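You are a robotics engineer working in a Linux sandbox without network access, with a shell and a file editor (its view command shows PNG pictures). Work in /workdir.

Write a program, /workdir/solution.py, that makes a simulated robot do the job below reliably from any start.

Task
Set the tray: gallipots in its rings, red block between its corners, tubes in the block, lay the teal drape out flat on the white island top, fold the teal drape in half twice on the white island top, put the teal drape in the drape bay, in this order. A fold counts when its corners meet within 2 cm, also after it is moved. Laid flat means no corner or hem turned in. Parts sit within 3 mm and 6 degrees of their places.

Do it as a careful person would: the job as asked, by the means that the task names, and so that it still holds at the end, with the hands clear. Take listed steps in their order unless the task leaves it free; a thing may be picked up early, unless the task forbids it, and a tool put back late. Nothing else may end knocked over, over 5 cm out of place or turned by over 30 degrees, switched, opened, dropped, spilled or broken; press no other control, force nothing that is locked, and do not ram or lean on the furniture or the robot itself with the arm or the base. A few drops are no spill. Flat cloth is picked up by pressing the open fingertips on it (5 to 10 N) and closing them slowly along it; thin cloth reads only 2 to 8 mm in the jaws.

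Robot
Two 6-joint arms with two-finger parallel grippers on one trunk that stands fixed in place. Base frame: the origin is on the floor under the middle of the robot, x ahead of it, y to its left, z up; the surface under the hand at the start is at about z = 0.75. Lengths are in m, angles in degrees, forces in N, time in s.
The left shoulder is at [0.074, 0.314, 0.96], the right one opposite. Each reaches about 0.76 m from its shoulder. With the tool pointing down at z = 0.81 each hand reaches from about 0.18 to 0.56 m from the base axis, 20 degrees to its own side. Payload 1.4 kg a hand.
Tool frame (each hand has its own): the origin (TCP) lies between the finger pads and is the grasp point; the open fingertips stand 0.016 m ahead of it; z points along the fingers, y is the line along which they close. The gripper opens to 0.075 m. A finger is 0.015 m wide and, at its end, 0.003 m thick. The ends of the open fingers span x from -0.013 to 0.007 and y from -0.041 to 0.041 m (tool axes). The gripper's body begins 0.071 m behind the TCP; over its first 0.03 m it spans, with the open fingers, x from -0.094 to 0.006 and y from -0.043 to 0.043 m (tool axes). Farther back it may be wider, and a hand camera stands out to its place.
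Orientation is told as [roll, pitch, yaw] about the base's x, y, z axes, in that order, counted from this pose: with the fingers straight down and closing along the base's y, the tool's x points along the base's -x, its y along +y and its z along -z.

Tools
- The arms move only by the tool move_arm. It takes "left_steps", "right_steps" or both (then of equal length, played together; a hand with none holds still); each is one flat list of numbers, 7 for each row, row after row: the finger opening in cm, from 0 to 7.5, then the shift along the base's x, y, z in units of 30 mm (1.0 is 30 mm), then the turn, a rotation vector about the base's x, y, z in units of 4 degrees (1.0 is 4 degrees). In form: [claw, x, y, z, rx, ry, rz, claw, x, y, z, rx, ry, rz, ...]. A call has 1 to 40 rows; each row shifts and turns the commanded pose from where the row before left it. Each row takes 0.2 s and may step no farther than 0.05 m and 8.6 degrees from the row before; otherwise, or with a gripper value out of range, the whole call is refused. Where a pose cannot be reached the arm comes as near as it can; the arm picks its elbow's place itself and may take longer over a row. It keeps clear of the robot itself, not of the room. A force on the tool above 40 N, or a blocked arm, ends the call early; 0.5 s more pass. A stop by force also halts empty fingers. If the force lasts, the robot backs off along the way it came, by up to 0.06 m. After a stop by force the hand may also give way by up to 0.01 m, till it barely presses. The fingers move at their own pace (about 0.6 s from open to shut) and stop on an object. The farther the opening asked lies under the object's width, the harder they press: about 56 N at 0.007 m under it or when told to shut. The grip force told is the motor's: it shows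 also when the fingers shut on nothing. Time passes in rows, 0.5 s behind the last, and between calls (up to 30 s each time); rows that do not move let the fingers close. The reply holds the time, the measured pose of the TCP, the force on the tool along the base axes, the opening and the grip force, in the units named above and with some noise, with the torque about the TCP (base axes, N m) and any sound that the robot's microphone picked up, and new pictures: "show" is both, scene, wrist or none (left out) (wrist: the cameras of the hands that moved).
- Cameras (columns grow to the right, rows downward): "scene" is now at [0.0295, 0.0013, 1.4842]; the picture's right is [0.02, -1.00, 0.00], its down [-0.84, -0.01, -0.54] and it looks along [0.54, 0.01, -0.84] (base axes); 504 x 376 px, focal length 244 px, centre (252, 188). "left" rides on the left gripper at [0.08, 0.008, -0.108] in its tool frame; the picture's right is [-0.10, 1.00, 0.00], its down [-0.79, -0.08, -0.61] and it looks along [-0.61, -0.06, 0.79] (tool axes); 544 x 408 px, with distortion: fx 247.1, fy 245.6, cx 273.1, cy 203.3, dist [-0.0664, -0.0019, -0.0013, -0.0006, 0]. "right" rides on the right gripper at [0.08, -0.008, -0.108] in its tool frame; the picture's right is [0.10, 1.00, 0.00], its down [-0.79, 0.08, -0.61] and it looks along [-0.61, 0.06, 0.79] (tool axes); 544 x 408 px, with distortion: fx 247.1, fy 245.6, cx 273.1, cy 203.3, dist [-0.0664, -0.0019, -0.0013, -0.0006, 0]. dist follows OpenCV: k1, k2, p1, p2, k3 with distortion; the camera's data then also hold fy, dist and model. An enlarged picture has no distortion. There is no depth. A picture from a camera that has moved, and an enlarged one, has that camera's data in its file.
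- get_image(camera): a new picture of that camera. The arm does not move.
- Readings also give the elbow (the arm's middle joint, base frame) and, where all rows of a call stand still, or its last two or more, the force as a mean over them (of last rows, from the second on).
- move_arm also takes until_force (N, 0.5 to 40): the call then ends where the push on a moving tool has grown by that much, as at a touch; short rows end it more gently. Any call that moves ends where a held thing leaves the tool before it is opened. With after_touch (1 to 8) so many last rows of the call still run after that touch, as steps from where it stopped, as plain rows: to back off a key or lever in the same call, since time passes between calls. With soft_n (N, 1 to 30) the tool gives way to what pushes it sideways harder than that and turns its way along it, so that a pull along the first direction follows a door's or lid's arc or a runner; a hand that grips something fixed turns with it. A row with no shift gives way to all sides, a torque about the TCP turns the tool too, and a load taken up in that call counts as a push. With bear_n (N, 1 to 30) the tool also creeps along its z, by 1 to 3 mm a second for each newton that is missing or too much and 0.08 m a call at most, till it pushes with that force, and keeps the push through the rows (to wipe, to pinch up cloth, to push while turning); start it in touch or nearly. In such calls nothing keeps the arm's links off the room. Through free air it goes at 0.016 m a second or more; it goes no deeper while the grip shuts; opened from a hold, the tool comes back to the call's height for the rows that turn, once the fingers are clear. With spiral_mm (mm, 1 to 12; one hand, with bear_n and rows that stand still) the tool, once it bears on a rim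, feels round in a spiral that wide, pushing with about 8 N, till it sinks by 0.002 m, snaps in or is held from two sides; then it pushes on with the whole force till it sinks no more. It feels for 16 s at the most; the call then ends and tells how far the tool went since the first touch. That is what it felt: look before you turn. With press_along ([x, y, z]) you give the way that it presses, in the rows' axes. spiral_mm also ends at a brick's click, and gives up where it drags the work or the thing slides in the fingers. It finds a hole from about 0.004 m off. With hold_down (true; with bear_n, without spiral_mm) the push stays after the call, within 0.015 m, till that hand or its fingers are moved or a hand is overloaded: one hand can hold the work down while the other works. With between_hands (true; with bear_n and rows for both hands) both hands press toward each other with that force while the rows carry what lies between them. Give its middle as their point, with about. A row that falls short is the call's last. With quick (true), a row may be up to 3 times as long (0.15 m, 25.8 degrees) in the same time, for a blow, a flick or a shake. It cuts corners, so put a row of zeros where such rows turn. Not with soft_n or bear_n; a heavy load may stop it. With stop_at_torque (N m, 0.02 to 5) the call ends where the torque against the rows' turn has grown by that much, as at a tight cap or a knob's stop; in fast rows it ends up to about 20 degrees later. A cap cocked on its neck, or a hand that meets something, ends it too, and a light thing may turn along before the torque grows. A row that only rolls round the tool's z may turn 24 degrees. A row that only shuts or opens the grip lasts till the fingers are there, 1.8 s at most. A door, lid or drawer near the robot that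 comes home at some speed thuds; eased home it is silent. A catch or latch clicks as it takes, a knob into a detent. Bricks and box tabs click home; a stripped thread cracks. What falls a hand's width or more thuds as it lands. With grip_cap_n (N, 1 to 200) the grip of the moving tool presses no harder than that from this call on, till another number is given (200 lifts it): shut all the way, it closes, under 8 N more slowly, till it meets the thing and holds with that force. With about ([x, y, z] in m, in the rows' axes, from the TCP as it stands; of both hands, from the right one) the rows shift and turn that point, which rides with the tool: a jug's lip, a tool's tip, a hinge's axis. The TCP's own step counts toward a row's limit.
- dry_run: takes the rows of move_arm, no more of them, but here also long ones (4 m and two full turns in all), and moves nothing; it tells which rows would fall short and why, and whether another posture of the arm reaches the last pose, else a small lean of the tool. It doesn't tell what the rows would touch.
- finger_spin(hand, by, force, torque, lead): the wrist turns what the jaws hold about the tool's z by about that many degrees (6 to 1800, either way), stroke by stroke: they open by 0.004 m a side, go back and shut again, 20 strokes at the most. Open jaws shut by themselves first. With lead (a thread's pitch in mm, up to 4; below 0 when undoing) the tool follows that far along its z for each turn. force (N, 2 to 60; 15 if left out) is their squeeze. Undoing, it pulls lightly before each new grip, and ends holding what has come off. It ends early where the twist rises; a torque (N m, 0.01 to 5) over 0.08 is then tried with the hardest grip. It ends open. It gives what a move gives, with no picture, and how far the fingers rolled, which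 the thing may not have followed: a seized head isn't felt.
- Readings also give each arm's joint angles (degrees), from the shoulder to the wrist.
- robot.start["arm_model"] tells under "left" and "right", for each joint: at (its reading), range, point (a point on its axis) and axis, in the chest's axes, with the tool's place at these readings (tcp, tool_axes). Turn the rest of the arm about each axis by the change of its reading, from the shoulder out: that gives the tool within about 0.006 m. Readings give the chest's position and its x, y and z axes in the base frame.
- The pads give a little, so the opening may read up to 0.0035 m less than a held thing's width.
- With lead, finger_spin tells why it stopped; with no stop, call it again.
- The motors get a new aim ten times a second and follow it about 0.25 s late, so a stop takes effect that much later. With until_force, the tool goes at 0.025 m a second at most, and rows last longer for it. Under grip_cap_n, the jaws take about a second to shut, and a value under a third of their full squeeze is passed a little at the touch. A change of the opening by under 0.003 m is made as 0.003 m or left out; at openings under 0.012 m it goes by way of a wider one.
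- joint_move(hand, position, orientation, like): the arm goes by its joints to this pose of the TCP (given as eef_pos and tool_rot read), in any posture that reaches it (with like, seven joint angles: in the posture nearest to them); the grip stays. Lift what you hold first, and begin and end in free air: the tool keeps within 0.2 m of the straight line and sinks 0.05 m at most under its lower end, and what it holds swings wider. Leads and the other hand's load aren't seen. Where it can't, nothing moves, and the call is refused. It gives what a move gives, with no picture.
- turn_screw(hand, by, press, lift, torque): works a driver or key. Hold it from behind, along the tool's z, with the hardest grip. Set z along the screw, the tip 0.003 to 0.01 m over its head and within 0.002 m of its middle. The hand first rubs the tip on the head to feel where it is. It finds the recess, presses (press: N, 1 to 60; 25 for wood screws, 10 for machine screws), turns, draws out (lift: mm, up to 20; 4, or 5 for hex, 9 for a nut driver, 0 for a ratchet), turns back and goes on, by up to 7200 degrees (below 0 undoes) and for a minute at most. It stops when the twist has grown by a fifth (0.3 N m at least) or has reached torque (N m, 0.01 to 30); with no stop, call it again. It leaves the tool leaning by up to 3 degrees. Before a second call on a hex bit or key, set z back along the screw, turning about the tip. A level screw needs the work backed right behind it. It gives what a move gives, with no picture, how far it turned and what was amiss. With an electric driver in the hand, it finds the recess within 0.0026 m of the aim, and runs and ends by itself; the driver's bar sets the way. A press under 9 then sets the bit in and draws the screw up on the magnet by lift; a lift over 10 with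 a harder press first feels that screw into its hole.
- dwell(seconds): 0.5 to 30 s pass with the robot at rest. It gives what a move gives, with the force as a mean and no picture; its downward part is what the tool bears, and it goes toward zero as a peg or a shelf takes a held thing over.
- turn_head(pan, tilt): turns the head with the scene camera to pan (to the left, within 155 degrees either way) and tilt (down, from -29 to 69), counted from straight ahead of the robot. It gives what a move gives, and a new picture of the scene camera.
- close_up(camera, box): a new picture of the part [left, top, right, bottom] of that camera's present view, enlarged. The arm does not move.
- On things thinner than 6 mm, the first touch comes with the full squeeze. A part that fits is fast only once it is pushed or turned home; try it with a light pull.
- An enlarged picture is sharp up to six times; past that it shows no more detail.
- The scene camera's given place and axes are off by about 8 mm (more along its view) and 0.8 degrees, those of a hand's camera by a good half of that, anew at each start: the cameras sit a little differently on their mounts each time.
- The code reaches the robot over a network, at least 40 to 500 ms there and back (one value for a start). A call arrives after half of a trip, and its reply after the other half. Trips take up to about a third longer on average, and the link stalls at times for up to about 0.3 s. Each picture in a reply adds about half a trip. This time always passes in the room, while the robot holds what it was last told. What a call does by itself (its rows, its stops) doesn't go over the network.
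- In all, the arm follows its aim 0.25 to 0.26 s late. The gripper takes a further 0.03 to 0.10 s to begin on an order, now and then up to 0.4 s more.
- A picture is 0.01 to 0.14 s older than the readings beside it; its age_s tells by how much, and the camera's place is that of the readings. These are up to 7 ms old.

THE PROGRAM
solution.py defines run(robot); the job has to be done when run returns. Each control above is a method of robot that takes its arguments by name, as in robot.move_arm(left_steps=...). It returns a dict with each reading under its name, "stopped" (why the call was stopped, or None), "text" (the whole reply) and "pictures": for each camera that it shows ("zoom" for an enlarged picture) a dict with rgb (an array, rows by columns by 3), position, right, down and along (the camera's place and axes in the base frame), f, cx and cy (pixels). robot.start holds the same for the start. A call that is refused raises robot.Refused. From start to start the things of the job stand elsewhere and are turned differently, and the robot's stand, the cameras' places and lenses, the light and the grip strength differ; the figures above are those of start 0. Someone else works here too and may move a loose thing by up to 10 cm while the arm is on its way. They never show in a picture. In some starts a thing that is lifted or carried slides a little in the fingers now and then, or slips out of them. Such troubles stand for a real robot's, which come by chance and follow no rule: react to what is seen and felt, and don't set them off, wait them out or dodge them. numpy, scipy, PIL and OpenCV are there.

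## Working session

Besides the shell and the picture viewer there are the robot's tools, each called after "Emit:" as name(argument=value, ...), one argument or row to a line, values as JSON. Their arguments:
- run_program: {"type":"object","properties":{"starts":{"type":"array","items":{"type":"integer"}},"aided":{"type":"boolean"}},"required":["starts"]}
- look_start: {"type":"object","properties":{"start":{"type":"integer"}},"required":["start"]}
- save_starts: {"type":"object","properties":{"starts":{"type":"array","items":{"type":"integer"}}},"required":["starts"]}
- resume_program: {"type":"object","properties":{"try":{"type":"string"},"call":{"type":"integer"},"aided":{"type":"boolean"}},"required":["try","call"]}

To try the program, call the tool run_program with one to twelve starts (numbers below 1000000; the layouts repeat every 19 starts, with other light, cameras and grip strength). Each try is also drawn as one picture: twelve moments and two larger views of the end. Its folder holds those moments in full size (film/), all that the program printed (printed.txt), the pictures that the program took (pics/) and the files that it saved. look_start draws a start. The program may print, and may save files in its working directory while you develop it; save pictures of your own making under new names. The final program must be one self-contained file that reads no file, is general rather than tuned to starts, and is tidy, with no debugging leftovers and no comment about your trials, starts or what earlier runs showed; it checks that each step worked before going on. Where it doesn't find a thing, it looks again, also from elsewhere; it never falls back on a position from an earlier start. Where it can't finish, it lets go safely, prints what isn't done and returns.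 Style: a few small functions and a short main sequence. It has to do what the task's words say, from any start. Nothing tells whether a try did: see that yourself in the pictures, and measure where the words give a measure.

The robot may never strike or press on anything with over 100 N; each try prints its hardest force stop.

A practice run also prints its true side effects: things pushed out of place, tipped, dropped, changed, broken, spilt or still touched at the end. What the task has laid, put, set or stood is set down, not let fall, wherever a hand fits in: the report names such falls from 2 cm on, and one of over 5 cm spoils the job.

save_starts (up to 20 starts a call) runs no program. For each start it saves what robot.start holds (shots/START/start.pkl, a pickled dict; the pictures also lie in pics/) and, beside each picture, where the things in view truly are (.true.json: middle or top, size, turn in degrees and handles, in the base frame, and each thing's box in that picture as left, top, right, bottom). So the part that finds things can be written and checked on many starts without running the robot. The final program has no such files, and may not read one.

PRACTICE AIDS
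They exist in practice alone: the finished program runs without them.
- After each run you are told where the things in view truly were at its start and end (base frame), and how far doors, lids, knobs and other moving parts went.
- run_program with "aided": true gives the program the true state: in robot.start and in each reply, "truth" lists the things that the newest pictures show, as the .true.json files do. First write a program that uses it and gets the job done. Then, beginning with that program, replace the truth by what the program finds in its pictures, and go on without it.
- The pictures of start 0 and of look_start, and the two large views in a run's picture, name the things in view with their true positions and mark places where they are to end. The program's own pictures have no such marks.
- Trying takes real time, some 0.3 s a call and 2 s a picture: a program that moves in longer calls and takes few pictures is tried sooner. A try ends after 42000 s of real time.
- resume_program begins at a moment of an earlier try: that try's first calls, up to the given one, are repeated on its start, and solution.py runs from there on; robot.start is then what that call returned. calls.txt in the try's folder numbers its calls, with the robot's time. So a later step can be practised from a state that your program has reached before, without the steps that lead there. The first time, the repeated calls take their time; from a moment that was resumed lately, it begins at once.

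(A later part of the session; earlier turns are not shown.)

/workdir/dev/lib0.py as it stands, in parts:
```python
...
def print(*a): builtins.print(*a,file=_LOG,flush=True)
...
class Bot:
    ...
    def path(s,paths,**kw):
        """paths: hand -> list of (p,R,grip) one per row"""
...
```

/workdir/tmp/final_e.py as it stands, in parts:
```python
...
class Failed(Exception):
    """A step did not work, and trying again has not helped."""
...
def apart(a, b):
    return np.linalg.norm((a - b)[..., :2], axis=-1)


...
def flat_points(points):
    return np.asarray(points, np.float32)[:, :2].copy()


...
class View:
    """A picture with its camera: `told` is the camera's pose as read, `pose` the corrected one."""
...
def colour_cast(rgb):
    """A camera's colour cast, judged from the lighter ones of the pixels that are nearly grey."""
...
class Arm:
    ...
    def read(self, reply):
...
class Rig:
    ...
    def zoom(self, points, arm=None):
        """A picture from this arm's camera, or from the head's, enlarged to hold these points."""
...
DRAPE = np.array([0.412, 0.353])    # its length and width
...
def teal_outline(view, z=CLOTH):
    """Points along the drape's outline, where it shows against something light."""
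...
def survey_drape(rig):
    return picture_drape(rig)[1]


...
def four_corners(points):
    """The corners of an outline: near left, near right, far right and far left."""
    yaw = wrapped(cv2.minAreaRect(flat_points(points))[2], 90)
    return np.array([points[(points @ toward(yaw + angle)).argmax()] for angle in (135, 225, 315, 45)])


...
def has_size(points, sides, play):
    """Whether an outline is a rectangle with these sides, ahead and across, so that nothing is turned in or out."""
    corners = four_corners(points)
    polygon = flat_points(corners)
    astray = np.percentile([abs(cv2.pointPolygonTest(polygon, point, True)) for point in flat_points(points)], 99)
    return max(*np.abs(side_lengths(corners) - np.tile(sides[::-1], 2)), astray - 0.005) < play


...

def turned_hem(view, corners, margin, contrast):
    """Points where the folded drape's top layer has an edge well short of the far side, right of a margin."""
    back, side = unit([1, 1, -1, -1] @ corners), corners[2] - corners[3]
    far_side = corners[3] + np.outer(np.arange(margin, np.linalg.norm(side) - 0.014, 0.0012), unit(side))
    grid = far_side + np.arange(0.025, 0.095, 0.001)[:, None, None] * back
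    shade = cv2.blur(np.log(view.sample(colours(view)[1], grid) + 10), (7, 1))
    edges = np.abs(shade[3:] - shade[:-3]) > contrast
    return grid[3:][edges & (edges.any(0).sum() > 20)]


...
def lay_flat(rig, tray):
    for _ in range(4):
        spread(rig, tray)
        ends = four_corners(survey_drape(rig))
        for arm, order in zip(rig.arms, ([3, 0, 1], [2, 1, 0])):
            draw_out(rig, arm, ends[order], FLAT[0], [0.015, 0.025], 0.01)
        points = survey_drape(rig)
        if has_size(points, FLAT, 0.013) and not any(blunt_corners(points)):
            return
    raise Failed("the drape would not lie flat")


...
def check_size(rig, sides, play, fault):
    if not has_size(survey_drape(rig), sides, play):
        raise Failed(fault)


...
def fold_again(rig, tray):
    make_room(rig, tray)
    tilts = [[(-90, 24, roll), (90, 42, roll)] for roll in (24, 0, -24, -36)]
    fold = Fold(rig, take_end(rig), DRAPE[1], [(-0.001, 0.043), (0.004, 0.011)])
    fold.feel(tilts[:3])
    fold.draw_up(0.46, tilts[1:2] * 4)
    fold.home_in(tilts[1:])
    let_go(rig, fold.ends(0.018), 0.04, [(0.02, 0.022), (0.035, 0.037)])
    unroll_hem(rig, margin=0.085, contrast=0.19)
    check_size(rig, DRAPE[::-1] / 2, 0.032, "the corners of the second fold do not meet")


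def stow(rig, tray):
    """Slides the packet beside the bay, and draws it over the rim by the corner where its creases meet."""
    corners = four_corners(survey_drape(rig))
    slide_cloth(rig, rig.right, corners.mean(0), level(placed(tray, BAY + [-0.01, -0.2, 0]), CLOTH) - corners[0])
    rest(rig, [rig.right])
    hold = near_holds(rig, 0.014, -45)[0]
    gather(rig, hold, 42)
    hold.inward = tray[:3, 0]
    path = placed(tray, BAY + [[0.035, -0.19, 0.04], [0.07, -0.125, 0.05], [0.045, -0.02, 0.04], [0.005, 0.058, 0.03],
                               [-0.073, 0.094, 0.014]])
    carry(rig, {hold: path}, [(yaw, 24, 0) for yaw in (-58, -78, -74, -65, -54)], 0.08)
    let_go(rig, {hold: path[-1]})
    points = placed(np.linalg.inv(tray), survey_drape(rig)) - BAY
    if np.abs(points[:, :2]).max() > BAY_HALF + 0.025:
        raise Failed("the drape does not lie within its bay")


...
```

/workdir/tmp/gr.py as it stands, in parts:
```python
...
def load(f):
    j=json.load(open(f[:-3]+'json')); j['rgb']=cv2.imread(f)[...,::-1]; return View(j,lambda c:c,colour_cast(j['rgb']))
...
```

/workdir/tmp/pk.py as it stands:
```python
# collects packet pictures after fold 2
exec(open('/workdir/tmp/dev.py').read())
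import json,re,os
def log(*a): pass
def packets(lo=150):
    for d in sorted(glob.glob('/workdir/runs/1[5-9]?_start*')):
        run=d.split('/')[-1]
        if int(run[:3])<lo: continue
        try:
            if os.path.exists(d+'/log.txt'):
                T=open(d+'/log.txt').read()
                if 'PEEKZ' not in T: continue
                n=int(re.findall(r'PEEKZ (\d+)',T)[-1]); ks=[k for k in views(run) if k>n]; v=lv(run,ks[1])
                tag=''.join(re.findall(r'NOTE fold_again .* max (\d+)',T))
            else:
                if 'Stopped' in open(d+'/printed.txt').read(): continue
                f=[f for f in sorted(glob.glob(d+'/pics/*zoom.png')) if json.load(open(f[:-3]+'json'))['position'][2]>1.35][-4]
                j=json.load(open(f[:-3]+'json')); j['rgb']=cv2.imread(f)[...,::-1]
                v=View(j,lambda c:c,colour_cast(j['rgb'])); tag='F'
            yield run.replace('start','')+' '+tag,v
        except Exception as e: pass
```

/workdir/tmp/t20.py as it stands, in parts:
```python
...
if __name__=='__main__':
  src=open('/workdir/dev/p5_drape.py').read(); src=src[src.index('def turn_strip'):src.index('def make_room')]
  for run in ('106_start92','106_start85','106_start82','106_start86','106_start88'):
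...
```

```bash
cd /workdir && cat dev/p6_main.py && cat tmp/fs.py && cat tmp/fin.py && cat f.sh && df -h . | tail -1 && nproc
```

```text
# ---------------------------------------------------------------- the job

def set_down(rig):
    holding = [arm for arm in rig.arms if arm.opening == 0 and arm.width > EMPTY]
    if holding:
        ends = {arm: [shifted(arm.pose, UP * min(0, TOP + 0.028 - arm.point[2]))] for arm in holding}
        rig.move(ends, 0.06, until_force=15)
        rig.grip(holding, min(OPEN, holding[0].width + 0.04), 2)


def clear_hands(rig):
    """Sets down whatever the hands hold, and takes them clear."""
    for step in (lambda: set_down(rig), lambda: withdraw(rig, rig.right), lambda: withdraw(rig, rig.left)):
        try:
            step()
        except (Failed, rig.robot.Refused):
            for arm in rig.arms:
                arm.aim = arm.angles


JOB = [("set the tray", set_tray),
       ("lay the drape out flat", lay_flat),
       ("fold the drape in half", fold_once),
       ("turn it for the second fold", turn_strip),
       ("fold it in half again", fold_again),
       ("put the drape in its bay", stow)]


def attempt(rig, tray, step):
    """Takes a step, and begins it anew with clear hands if something gets away."""
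    for _ in range(2):
        try:
            return step(rig, tray)
        except Slipped:
            log('NOTE key RETRY', sys.exc_info()[1])
            clear_hands(rig)
    return step(rig, tray)


def run(robot):
    rig, to_do = Rig(robot), list(JOB)
    try:
        tray = get_bearings(rig)
        while to_do:
            attempt(rig, tray, to_do[0][1])
            log(stage(rig, tray, to_do[0][1].__name__))
            del to_do[0]
    except (Failed, robot.Refused) as trouble:
        log(failed())
        clear_hands(rig)
        print(f"Stopped because {trouble}. Not done: {', '.join(name for name, _ in to_do)}.")
# fs.py RUN: top-down views (1 px = 1 mm, grid 20 mm) of the packet after fold 2 and in the bay, final-build runs
exec(open('/workdir/tmp/dev.py').read())
import json
def log(*a): pass
ims=[]
for d in sorted(glob.glob(f'/workdir/runs/{sys.argv[1]}_start*')):
    if 'Stopped' in open(d+'/printed.txt').read(): continue
    L=[f for f in sorted(glob.glob(d+'/pics/*zoom.png')) if json.load(open(f[:-3]+'json'))['position'][2]>1.35]
    for f in (L[-3],L[-1]):
        j=json.load(open(f[:-3]+'json')); j['rgb']=cv2.imread(f)[...,::-1]
        v=View(j,lambda c:c,colour_cast(j['rgb'])); p=v.on_level(pixels_of(teal_mask(v)),.758); c=four_corners(p); m=c.mean(0)
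        w=unit(c[2]-c[1]+c[3]-c[0]); a=np.cross(UP,w); t=np.arange(140,-140,-1)/1000
        im=np.clip(v.sample(v.rgb,m+t[:,None,None]*w+t[None,:,None]*a)[...,::-1]*1.35,0,255).astype(np.uint8).copy()
        cv2.putText(im,d[-3:],(230,275),0,0.5,(0,0,255)); cv2.line(im,(5,5),(25,5),(0,0,255)); cv2.line(im,(5,5),(5,25),(0,0,255)); ims.append(im)
tile(ims,6)
# final corner sets of unaided tries (mm)
F={
138:[[636,141,757],[633,138,758],[625,136,761],[633,142,755]],
139:[[603,124,756],[609,128,756],[598,126,760],[605,128,755]],
140:[[618,129,757],[623,120,756],[616,126,761],[616,131,755]],
141:[[583,101,757],[584,103,758],[576,100,760],[579,96,755]],
142:[[566,-13,756],[568,-15,757],[559,-15,760],[563,-15,755]],
143:[[600,17,756],[607,5,755],[597,10,762],[596,23,755]],
144:[[559,129,762],[577,144,756],[562,139,761],[568,136,755]],
145:[[566,133,760],[560,152,758],[558,138,774],[563,132,755]],
146:[[566,119,756],[568,118,757],[557,119,760],[568,128,755]],
147:[[562,-20,757],[567,-15,757],[556,-21,761],[566,-16,755]],
148:[[567,-14,757],[573,1,758],[561,-18,758],[562,-18,755]],
149:[[539,66,756],[554,55,755],[543,57,759],[532,65,755]],
}
import numpy as np,sys
exec(open('/workdir/tmp/fin_more.py').read())
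for k,c in F.items():
    if k<int(sys.argv[1]): continue
    c=np.array(c,float).reshape(4,3); d=lambda i,j:round(np.linalg.norm(c[i]-c[j]))
    print(k,'AD',d(0,3),'BC',d(1,2),'| AB',d(0,1),'DC',d(2,3),'| AC',d(0,2),'BD',d(1,3),' A-D',(c[0]-c[3])[:2],'B-C',(c[1]-c[2])[:2],'C-D',(c[2]-c[3])[:2])
#!/bin/bash
# final build: parts without the development hooks
cd /workdir; python3 - <<'PY'
import re,glob
s=''.join(open(f).read() for f in sorted(glob.glob('dev/p[0-9]_*.py')))
s=re.sub(r'^ *log\(.*\n','',s,flags=re.M)
s=re.sub(r"\bV\('\w+', ((?:[^()]|\([^()]*\))*)\)",r'\1',s)
s=re.sub(r'\n{4,}','\n\n\n',s)
open('solution.py','w').write(s)
PY
python3 -m py_compile solution.py && python3 tmp/undef.py solution.py x; wc solution.py
/dev/vda        252G   44G   38G  54% /
2
```

```bash
cd /workdir && cat tmp/dev.py | head -60; python3 tmp/fs.py 170; ls runs | sed 's/_start.*//' | uniq -c | tail -20
```

```text
import sys,glob,pickle,numpy as np,cv2
np.set_printoptions(precision=4,suppress=True,linewidth=200)
src=''.join(open(f).read() for f in sorted(glob.glob('/workdir/dev/p[0-9]_*.py')))
exec(compile(src,'sol','exec'),globals())
def lv(run,n,true=True):
    d=pickle.load(open(f'/workdir/runs/{run}/view_{n:03d}.pkl','rb'))
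    v=View(d['picture'],lambda c:d['pose'],d.get('cast',np.ones(3))); v.d=d
    return v
def bgr(v): return np.clip(v.rgb[...,::-1],0,255).astype(np.uint8).copy()
def tile(ims,cols,out='/workdir/tmp/m.png'):
    h=max(i.shape[0] for i in ims); w=max(i.shape[1] for i in ims); rows=-(-len(ims)//cols)
    M=np.zeros((rows*h,cols*w,3),np.uint8)
    for k,im in enumerate(ims):
        if im.ndim==2: im=np.dstack([im]*3)
        r,c=divmod(k,cols); M[r*h:r*h+im.shape[0],c*w:c*w+im.shape[1]]=im
    cv2.imwrite(out,M)
def dots(im,px,col=(0,0,255),sc=1,r=0):
    for p in np.reshape(px,(-1,2)):
        q=(p+0.5)*sc-0.5
        if r: cv2.circle(im,(int(round(q[0])),int(round(q[1]))),r,col,1)
        elif 0<=round(q[1])<im.shape[0] and 0<=round(q[0])<im.shape[1]: im[int(round(q[1])),int(round(q[0]))]=col
    return im

def mkarm(d):
    d=dict(obstacles=np.zeros((0,4)))|d
    a=Arm.__new__(Arm); a.__dict__.update(d); return a
def arm_of(v): return mkarm(v.d['state'][0 if v.d['side']=='left' else 1])
def views(run): return sorted(int(f.split('_')[-1][:-4]) for f in glob.glob(f'/workdir/runs/{run}/view_*.pkl'))
      1 151
      1 152
     12 153
      6 154
      1 155
     12 156
     12 157
      1 158
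      1 159
     12 160
     12 161
     12 162
     12 163
     12 164
     12 165
     12 166
     12 167
      2 168
      1 169
     12 170
```

View /workdir/tmp/m.png

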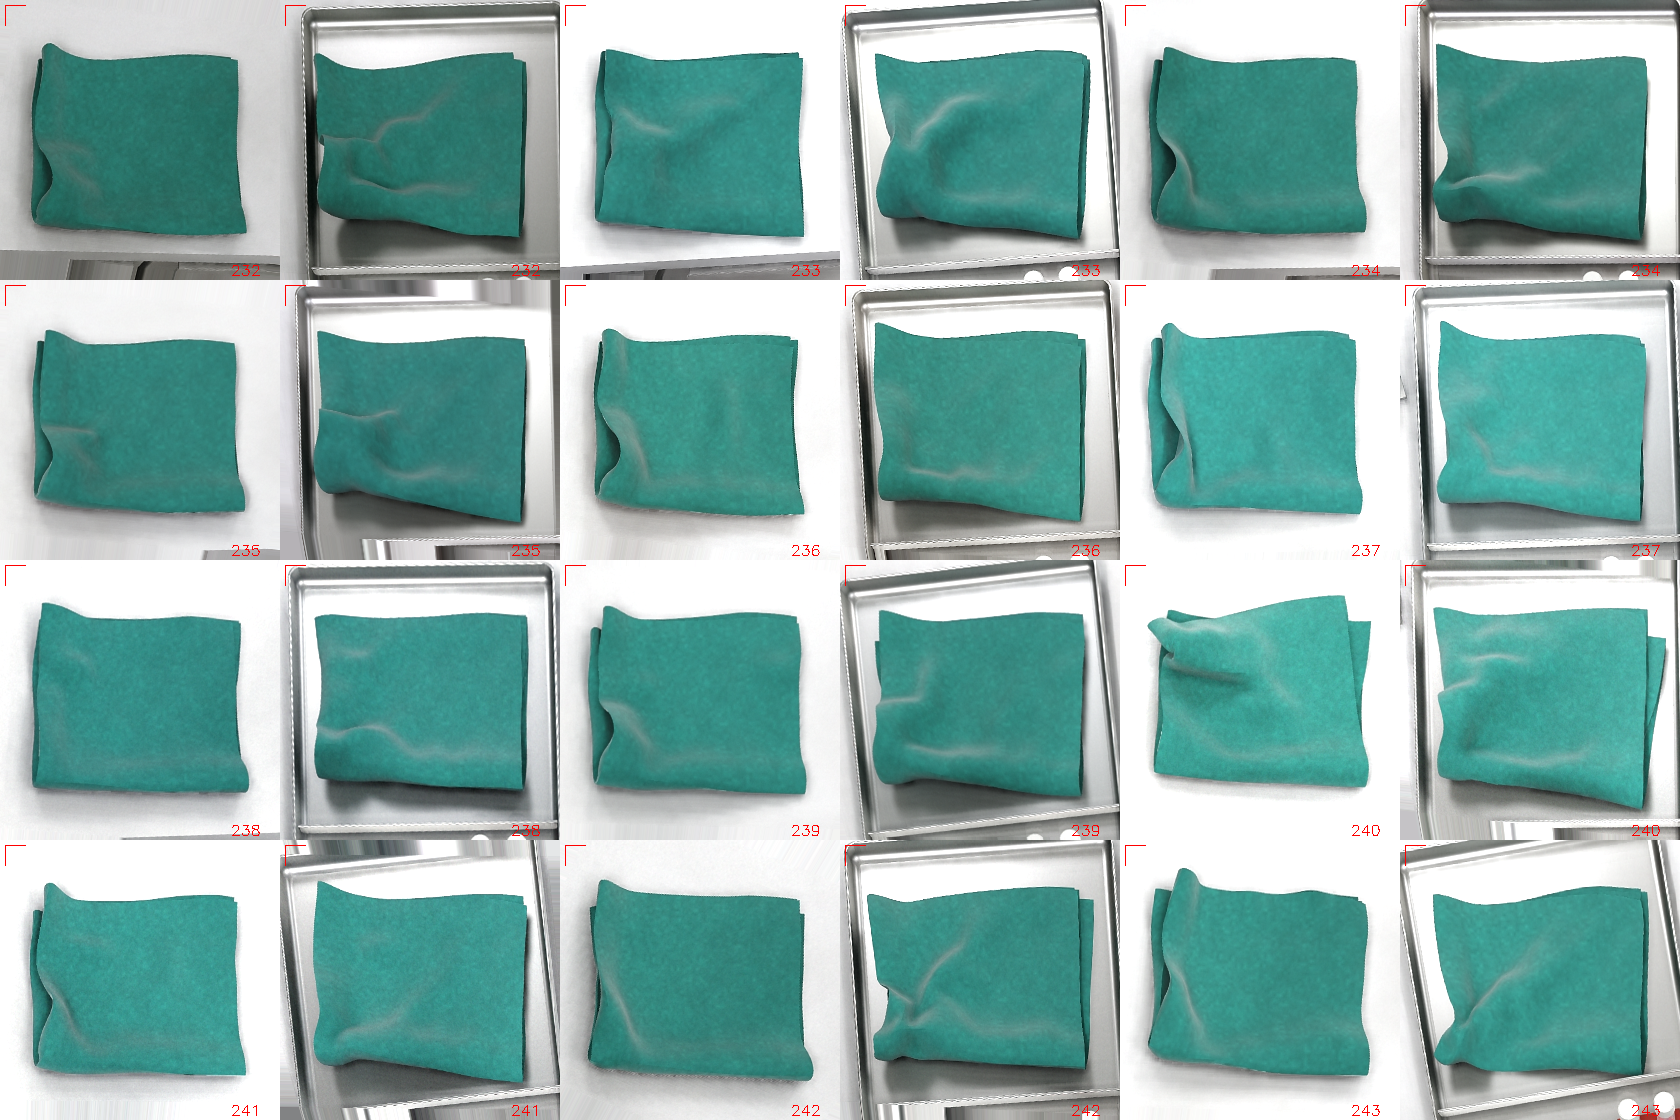

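```bash
cd /workdir && cat > tmp/notch.py <<'E'
exec(open('/workdir/tmp/pk.py').read())
def notch(points):
    c=four_corners(points)[2]
    near=flat_points(points[apart(points,c)<0.05])
    hull=cv2.convexHull(near)
    return max(cv2.pointPolygonTest(hull,p,True) for p in near)
R=[]
for name,v in packets():
    p=teal_outline(v)
    try: R.append((round(notch(p)*1000,1),name))
    except Exception as e: print(name,e)
R.sort(reverse=True); print(len(R)); print(R[:40])
print([r for r in R if r[1].split(' ')[1] not in('F','') and int(r[1].split(' ')[1])>=19])
# in the bay
B=[]
for d in sorted(glob.glob('/workdir/runs/1[67]?_start*')):
    if os.path.exists(d+'/log.txt') or 'Stopped' in open(d+'/printed.txt').read(): continue
    L=[f for f in sorted(glob.glob(d+'/pics/*zoom.png')) if json.load(open(f[:-3]+'json'))['position'][2]>1.35]
    if not L: continue
    f=L[-1]; j=json.load(open(f[:-3]+'json')); j['rgb']=cv2.imread(f)[...,::-1]
    v=View(j,lambda c:c,colour_cast(j['rgb']))
    try: B.append((round(notch(teal_outline(v))*1000,1),d[-12:]))
    except Exception as e: print(d,e)
B.sort(reverse=True); print(len(B),B[:15])
E
python3 tmp/notch.py
```

```text
138
[(11.7, '170_240 F'), (7.2, '163_204 F'), (6.5, '161_151 39'), (6.5, '157_164 32'), (4.8, '156_182 18'), (4.8, '156_181 '), (4.7, '162_164 8'), (4.6, '163_203 F'), (4.5, '163_201 F'), (4.5, '162_151 17'), (4.3, '162_191 15'), (4.3, '157_173 18'), (4.2, '166_211 17'), (4.2, '161_164 21'), (4.1, '162_188 18'), (4.1, '157_168 13'), (4.0, '162_168 24'), (3.9, '170_242 F'), (3.8, '163_207 F'), (3.8, '153_188 F'), (3.5, '161_160 20'), (3.4, '156_184 12'), (3.3, '167_231 F'), (3.2, '167_221 F'), (3.2, '165_215 F'), (3.2, '164_187 10'), (3.2, '164_168 8'), (3.1, '166_208 18'), (3.1, '164_197 21'), (3.1, '157_187 15'),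 (3.0, '161_191 16'), (2.9, '167_229 F'), (2.9, '166_216 9'), (2.9, '156_193 27'), (2.8, '170_237 F'), (2.8, '161_181 23'), (2.8, '161_157 16'), (2.8, '156_183 15'), (2.7, '170_236 F'), (2.7, '165_216 F')]
[(6.5, '161_151 39'), (6.5, '157_164 32'), (4.2, '161_164 21'), (4.0, '162_168 24'), (3.5, '161_160 20'), (3.1, '164_197 21'), (2.9, '156_193 27'), (2.8, '161_181 23'), (2.4, '164_203 19'), (2.4, '160_193 31'), (2.1, '161_188 19'), (2.1, '160_160 20'), (2.0, '166_209 25'), (1.5, '157_157 24'), (1.0, '160_191 24'), (0.6, '160_187 33'), (0.6, '156_188 22'), (0.5, '152_179 19'), (0.4, '156_191 29')]
46 [(10.9, '170_start240'), (9.4, '163_start204'), (6.8, '170_start242'), (4.5, '167_start231'), (4.4, '170_start232'), (4.1, '163_start203'), (4.0, '163_start207'), (3.5, '165_start215'), (3.3, '167_start221'), (3.3, '165_start209'), (3.2, '170_start236'), (3.2, '167_start229'), (3.2, '165_start214'), (3.0, '163_start206'), (2.9, '163_start201')]
```

```bash
cd /workdir && cp dev/p4_drape_sight.py tmp/p4_w38.py && cp dev/p5_drape.py tmp/p5_w38.py && python3 - <<'E'
p='dev/p4_drape_sight.py'; s=open(p).read()
a='def turned_hem('
s=s.replace(a,'''def is_notched(points):
    """Whether the outline has a notch at its far right, where all four corners should lie on one another."""
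    near = flat_points(points[apart(points, four_corners(points)[2]) < 0.05])
    return max(cv2.pointPolygonTest(cv2.convexHull(near), point, True) for point in near) > 0.009


'''+a)
open(p,'w').write(s)
p='dev/p5_drape.py'; s=open(p).read()
a='''    check_size(rig, DRAPE[::-1] / 2, 0.032, "the corners of the second fold do not meet")
'''
assert a in s
s=s.replace(a,'''    points = survey_drape(rig)
    if is_notched(points) or not has_size(points, DRAPE[::-1] / 2, 0.032):
        raise Failed("the corners of the second fold do not meet")
''')
a='''        raise Failed("the drape does not lie within its bay")
'''
assert a in s
s=s.replace(a,a+'''    if is_notched(points):
        raise Failed("the drape's corners came apart as it was moved")
''')
open(p,'w').write(s)
E
./f.sh && diff solution.py tmp/final_e.py; cp solution.py tmp/final_f.py
```

```text
unused: ['run']
 1971 12116 96922 solution.py
1310,1315d1309
< def is_notched(points):
<     """Whether the outline has a notch at its far right, where all four corners should lie on one another."""
<     near = flat_points(points[apart(points, four_corners(points)[2]) < 0.05])
<     return max(cv2.pointPolygonTest(cv2.convexHull(near), point, True) for point in near) > 0.009
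< 
< 
1900,1902c1894
<     points = survey_drape(rig)
<     if is_notched(points) or not has_size(points, DRAPE[::-1] / 2, 0.032):
<         raise Failed("the corners of the second fold do not meet")
---
>     check_size(rig, DRAPE[::-1] / 2, 0.032, "the corners of the second fold do not meet")
1920,1921d1911
<     if is_notched(points):
<         raise Failed("the drape's corners came apart as it was moved")
```

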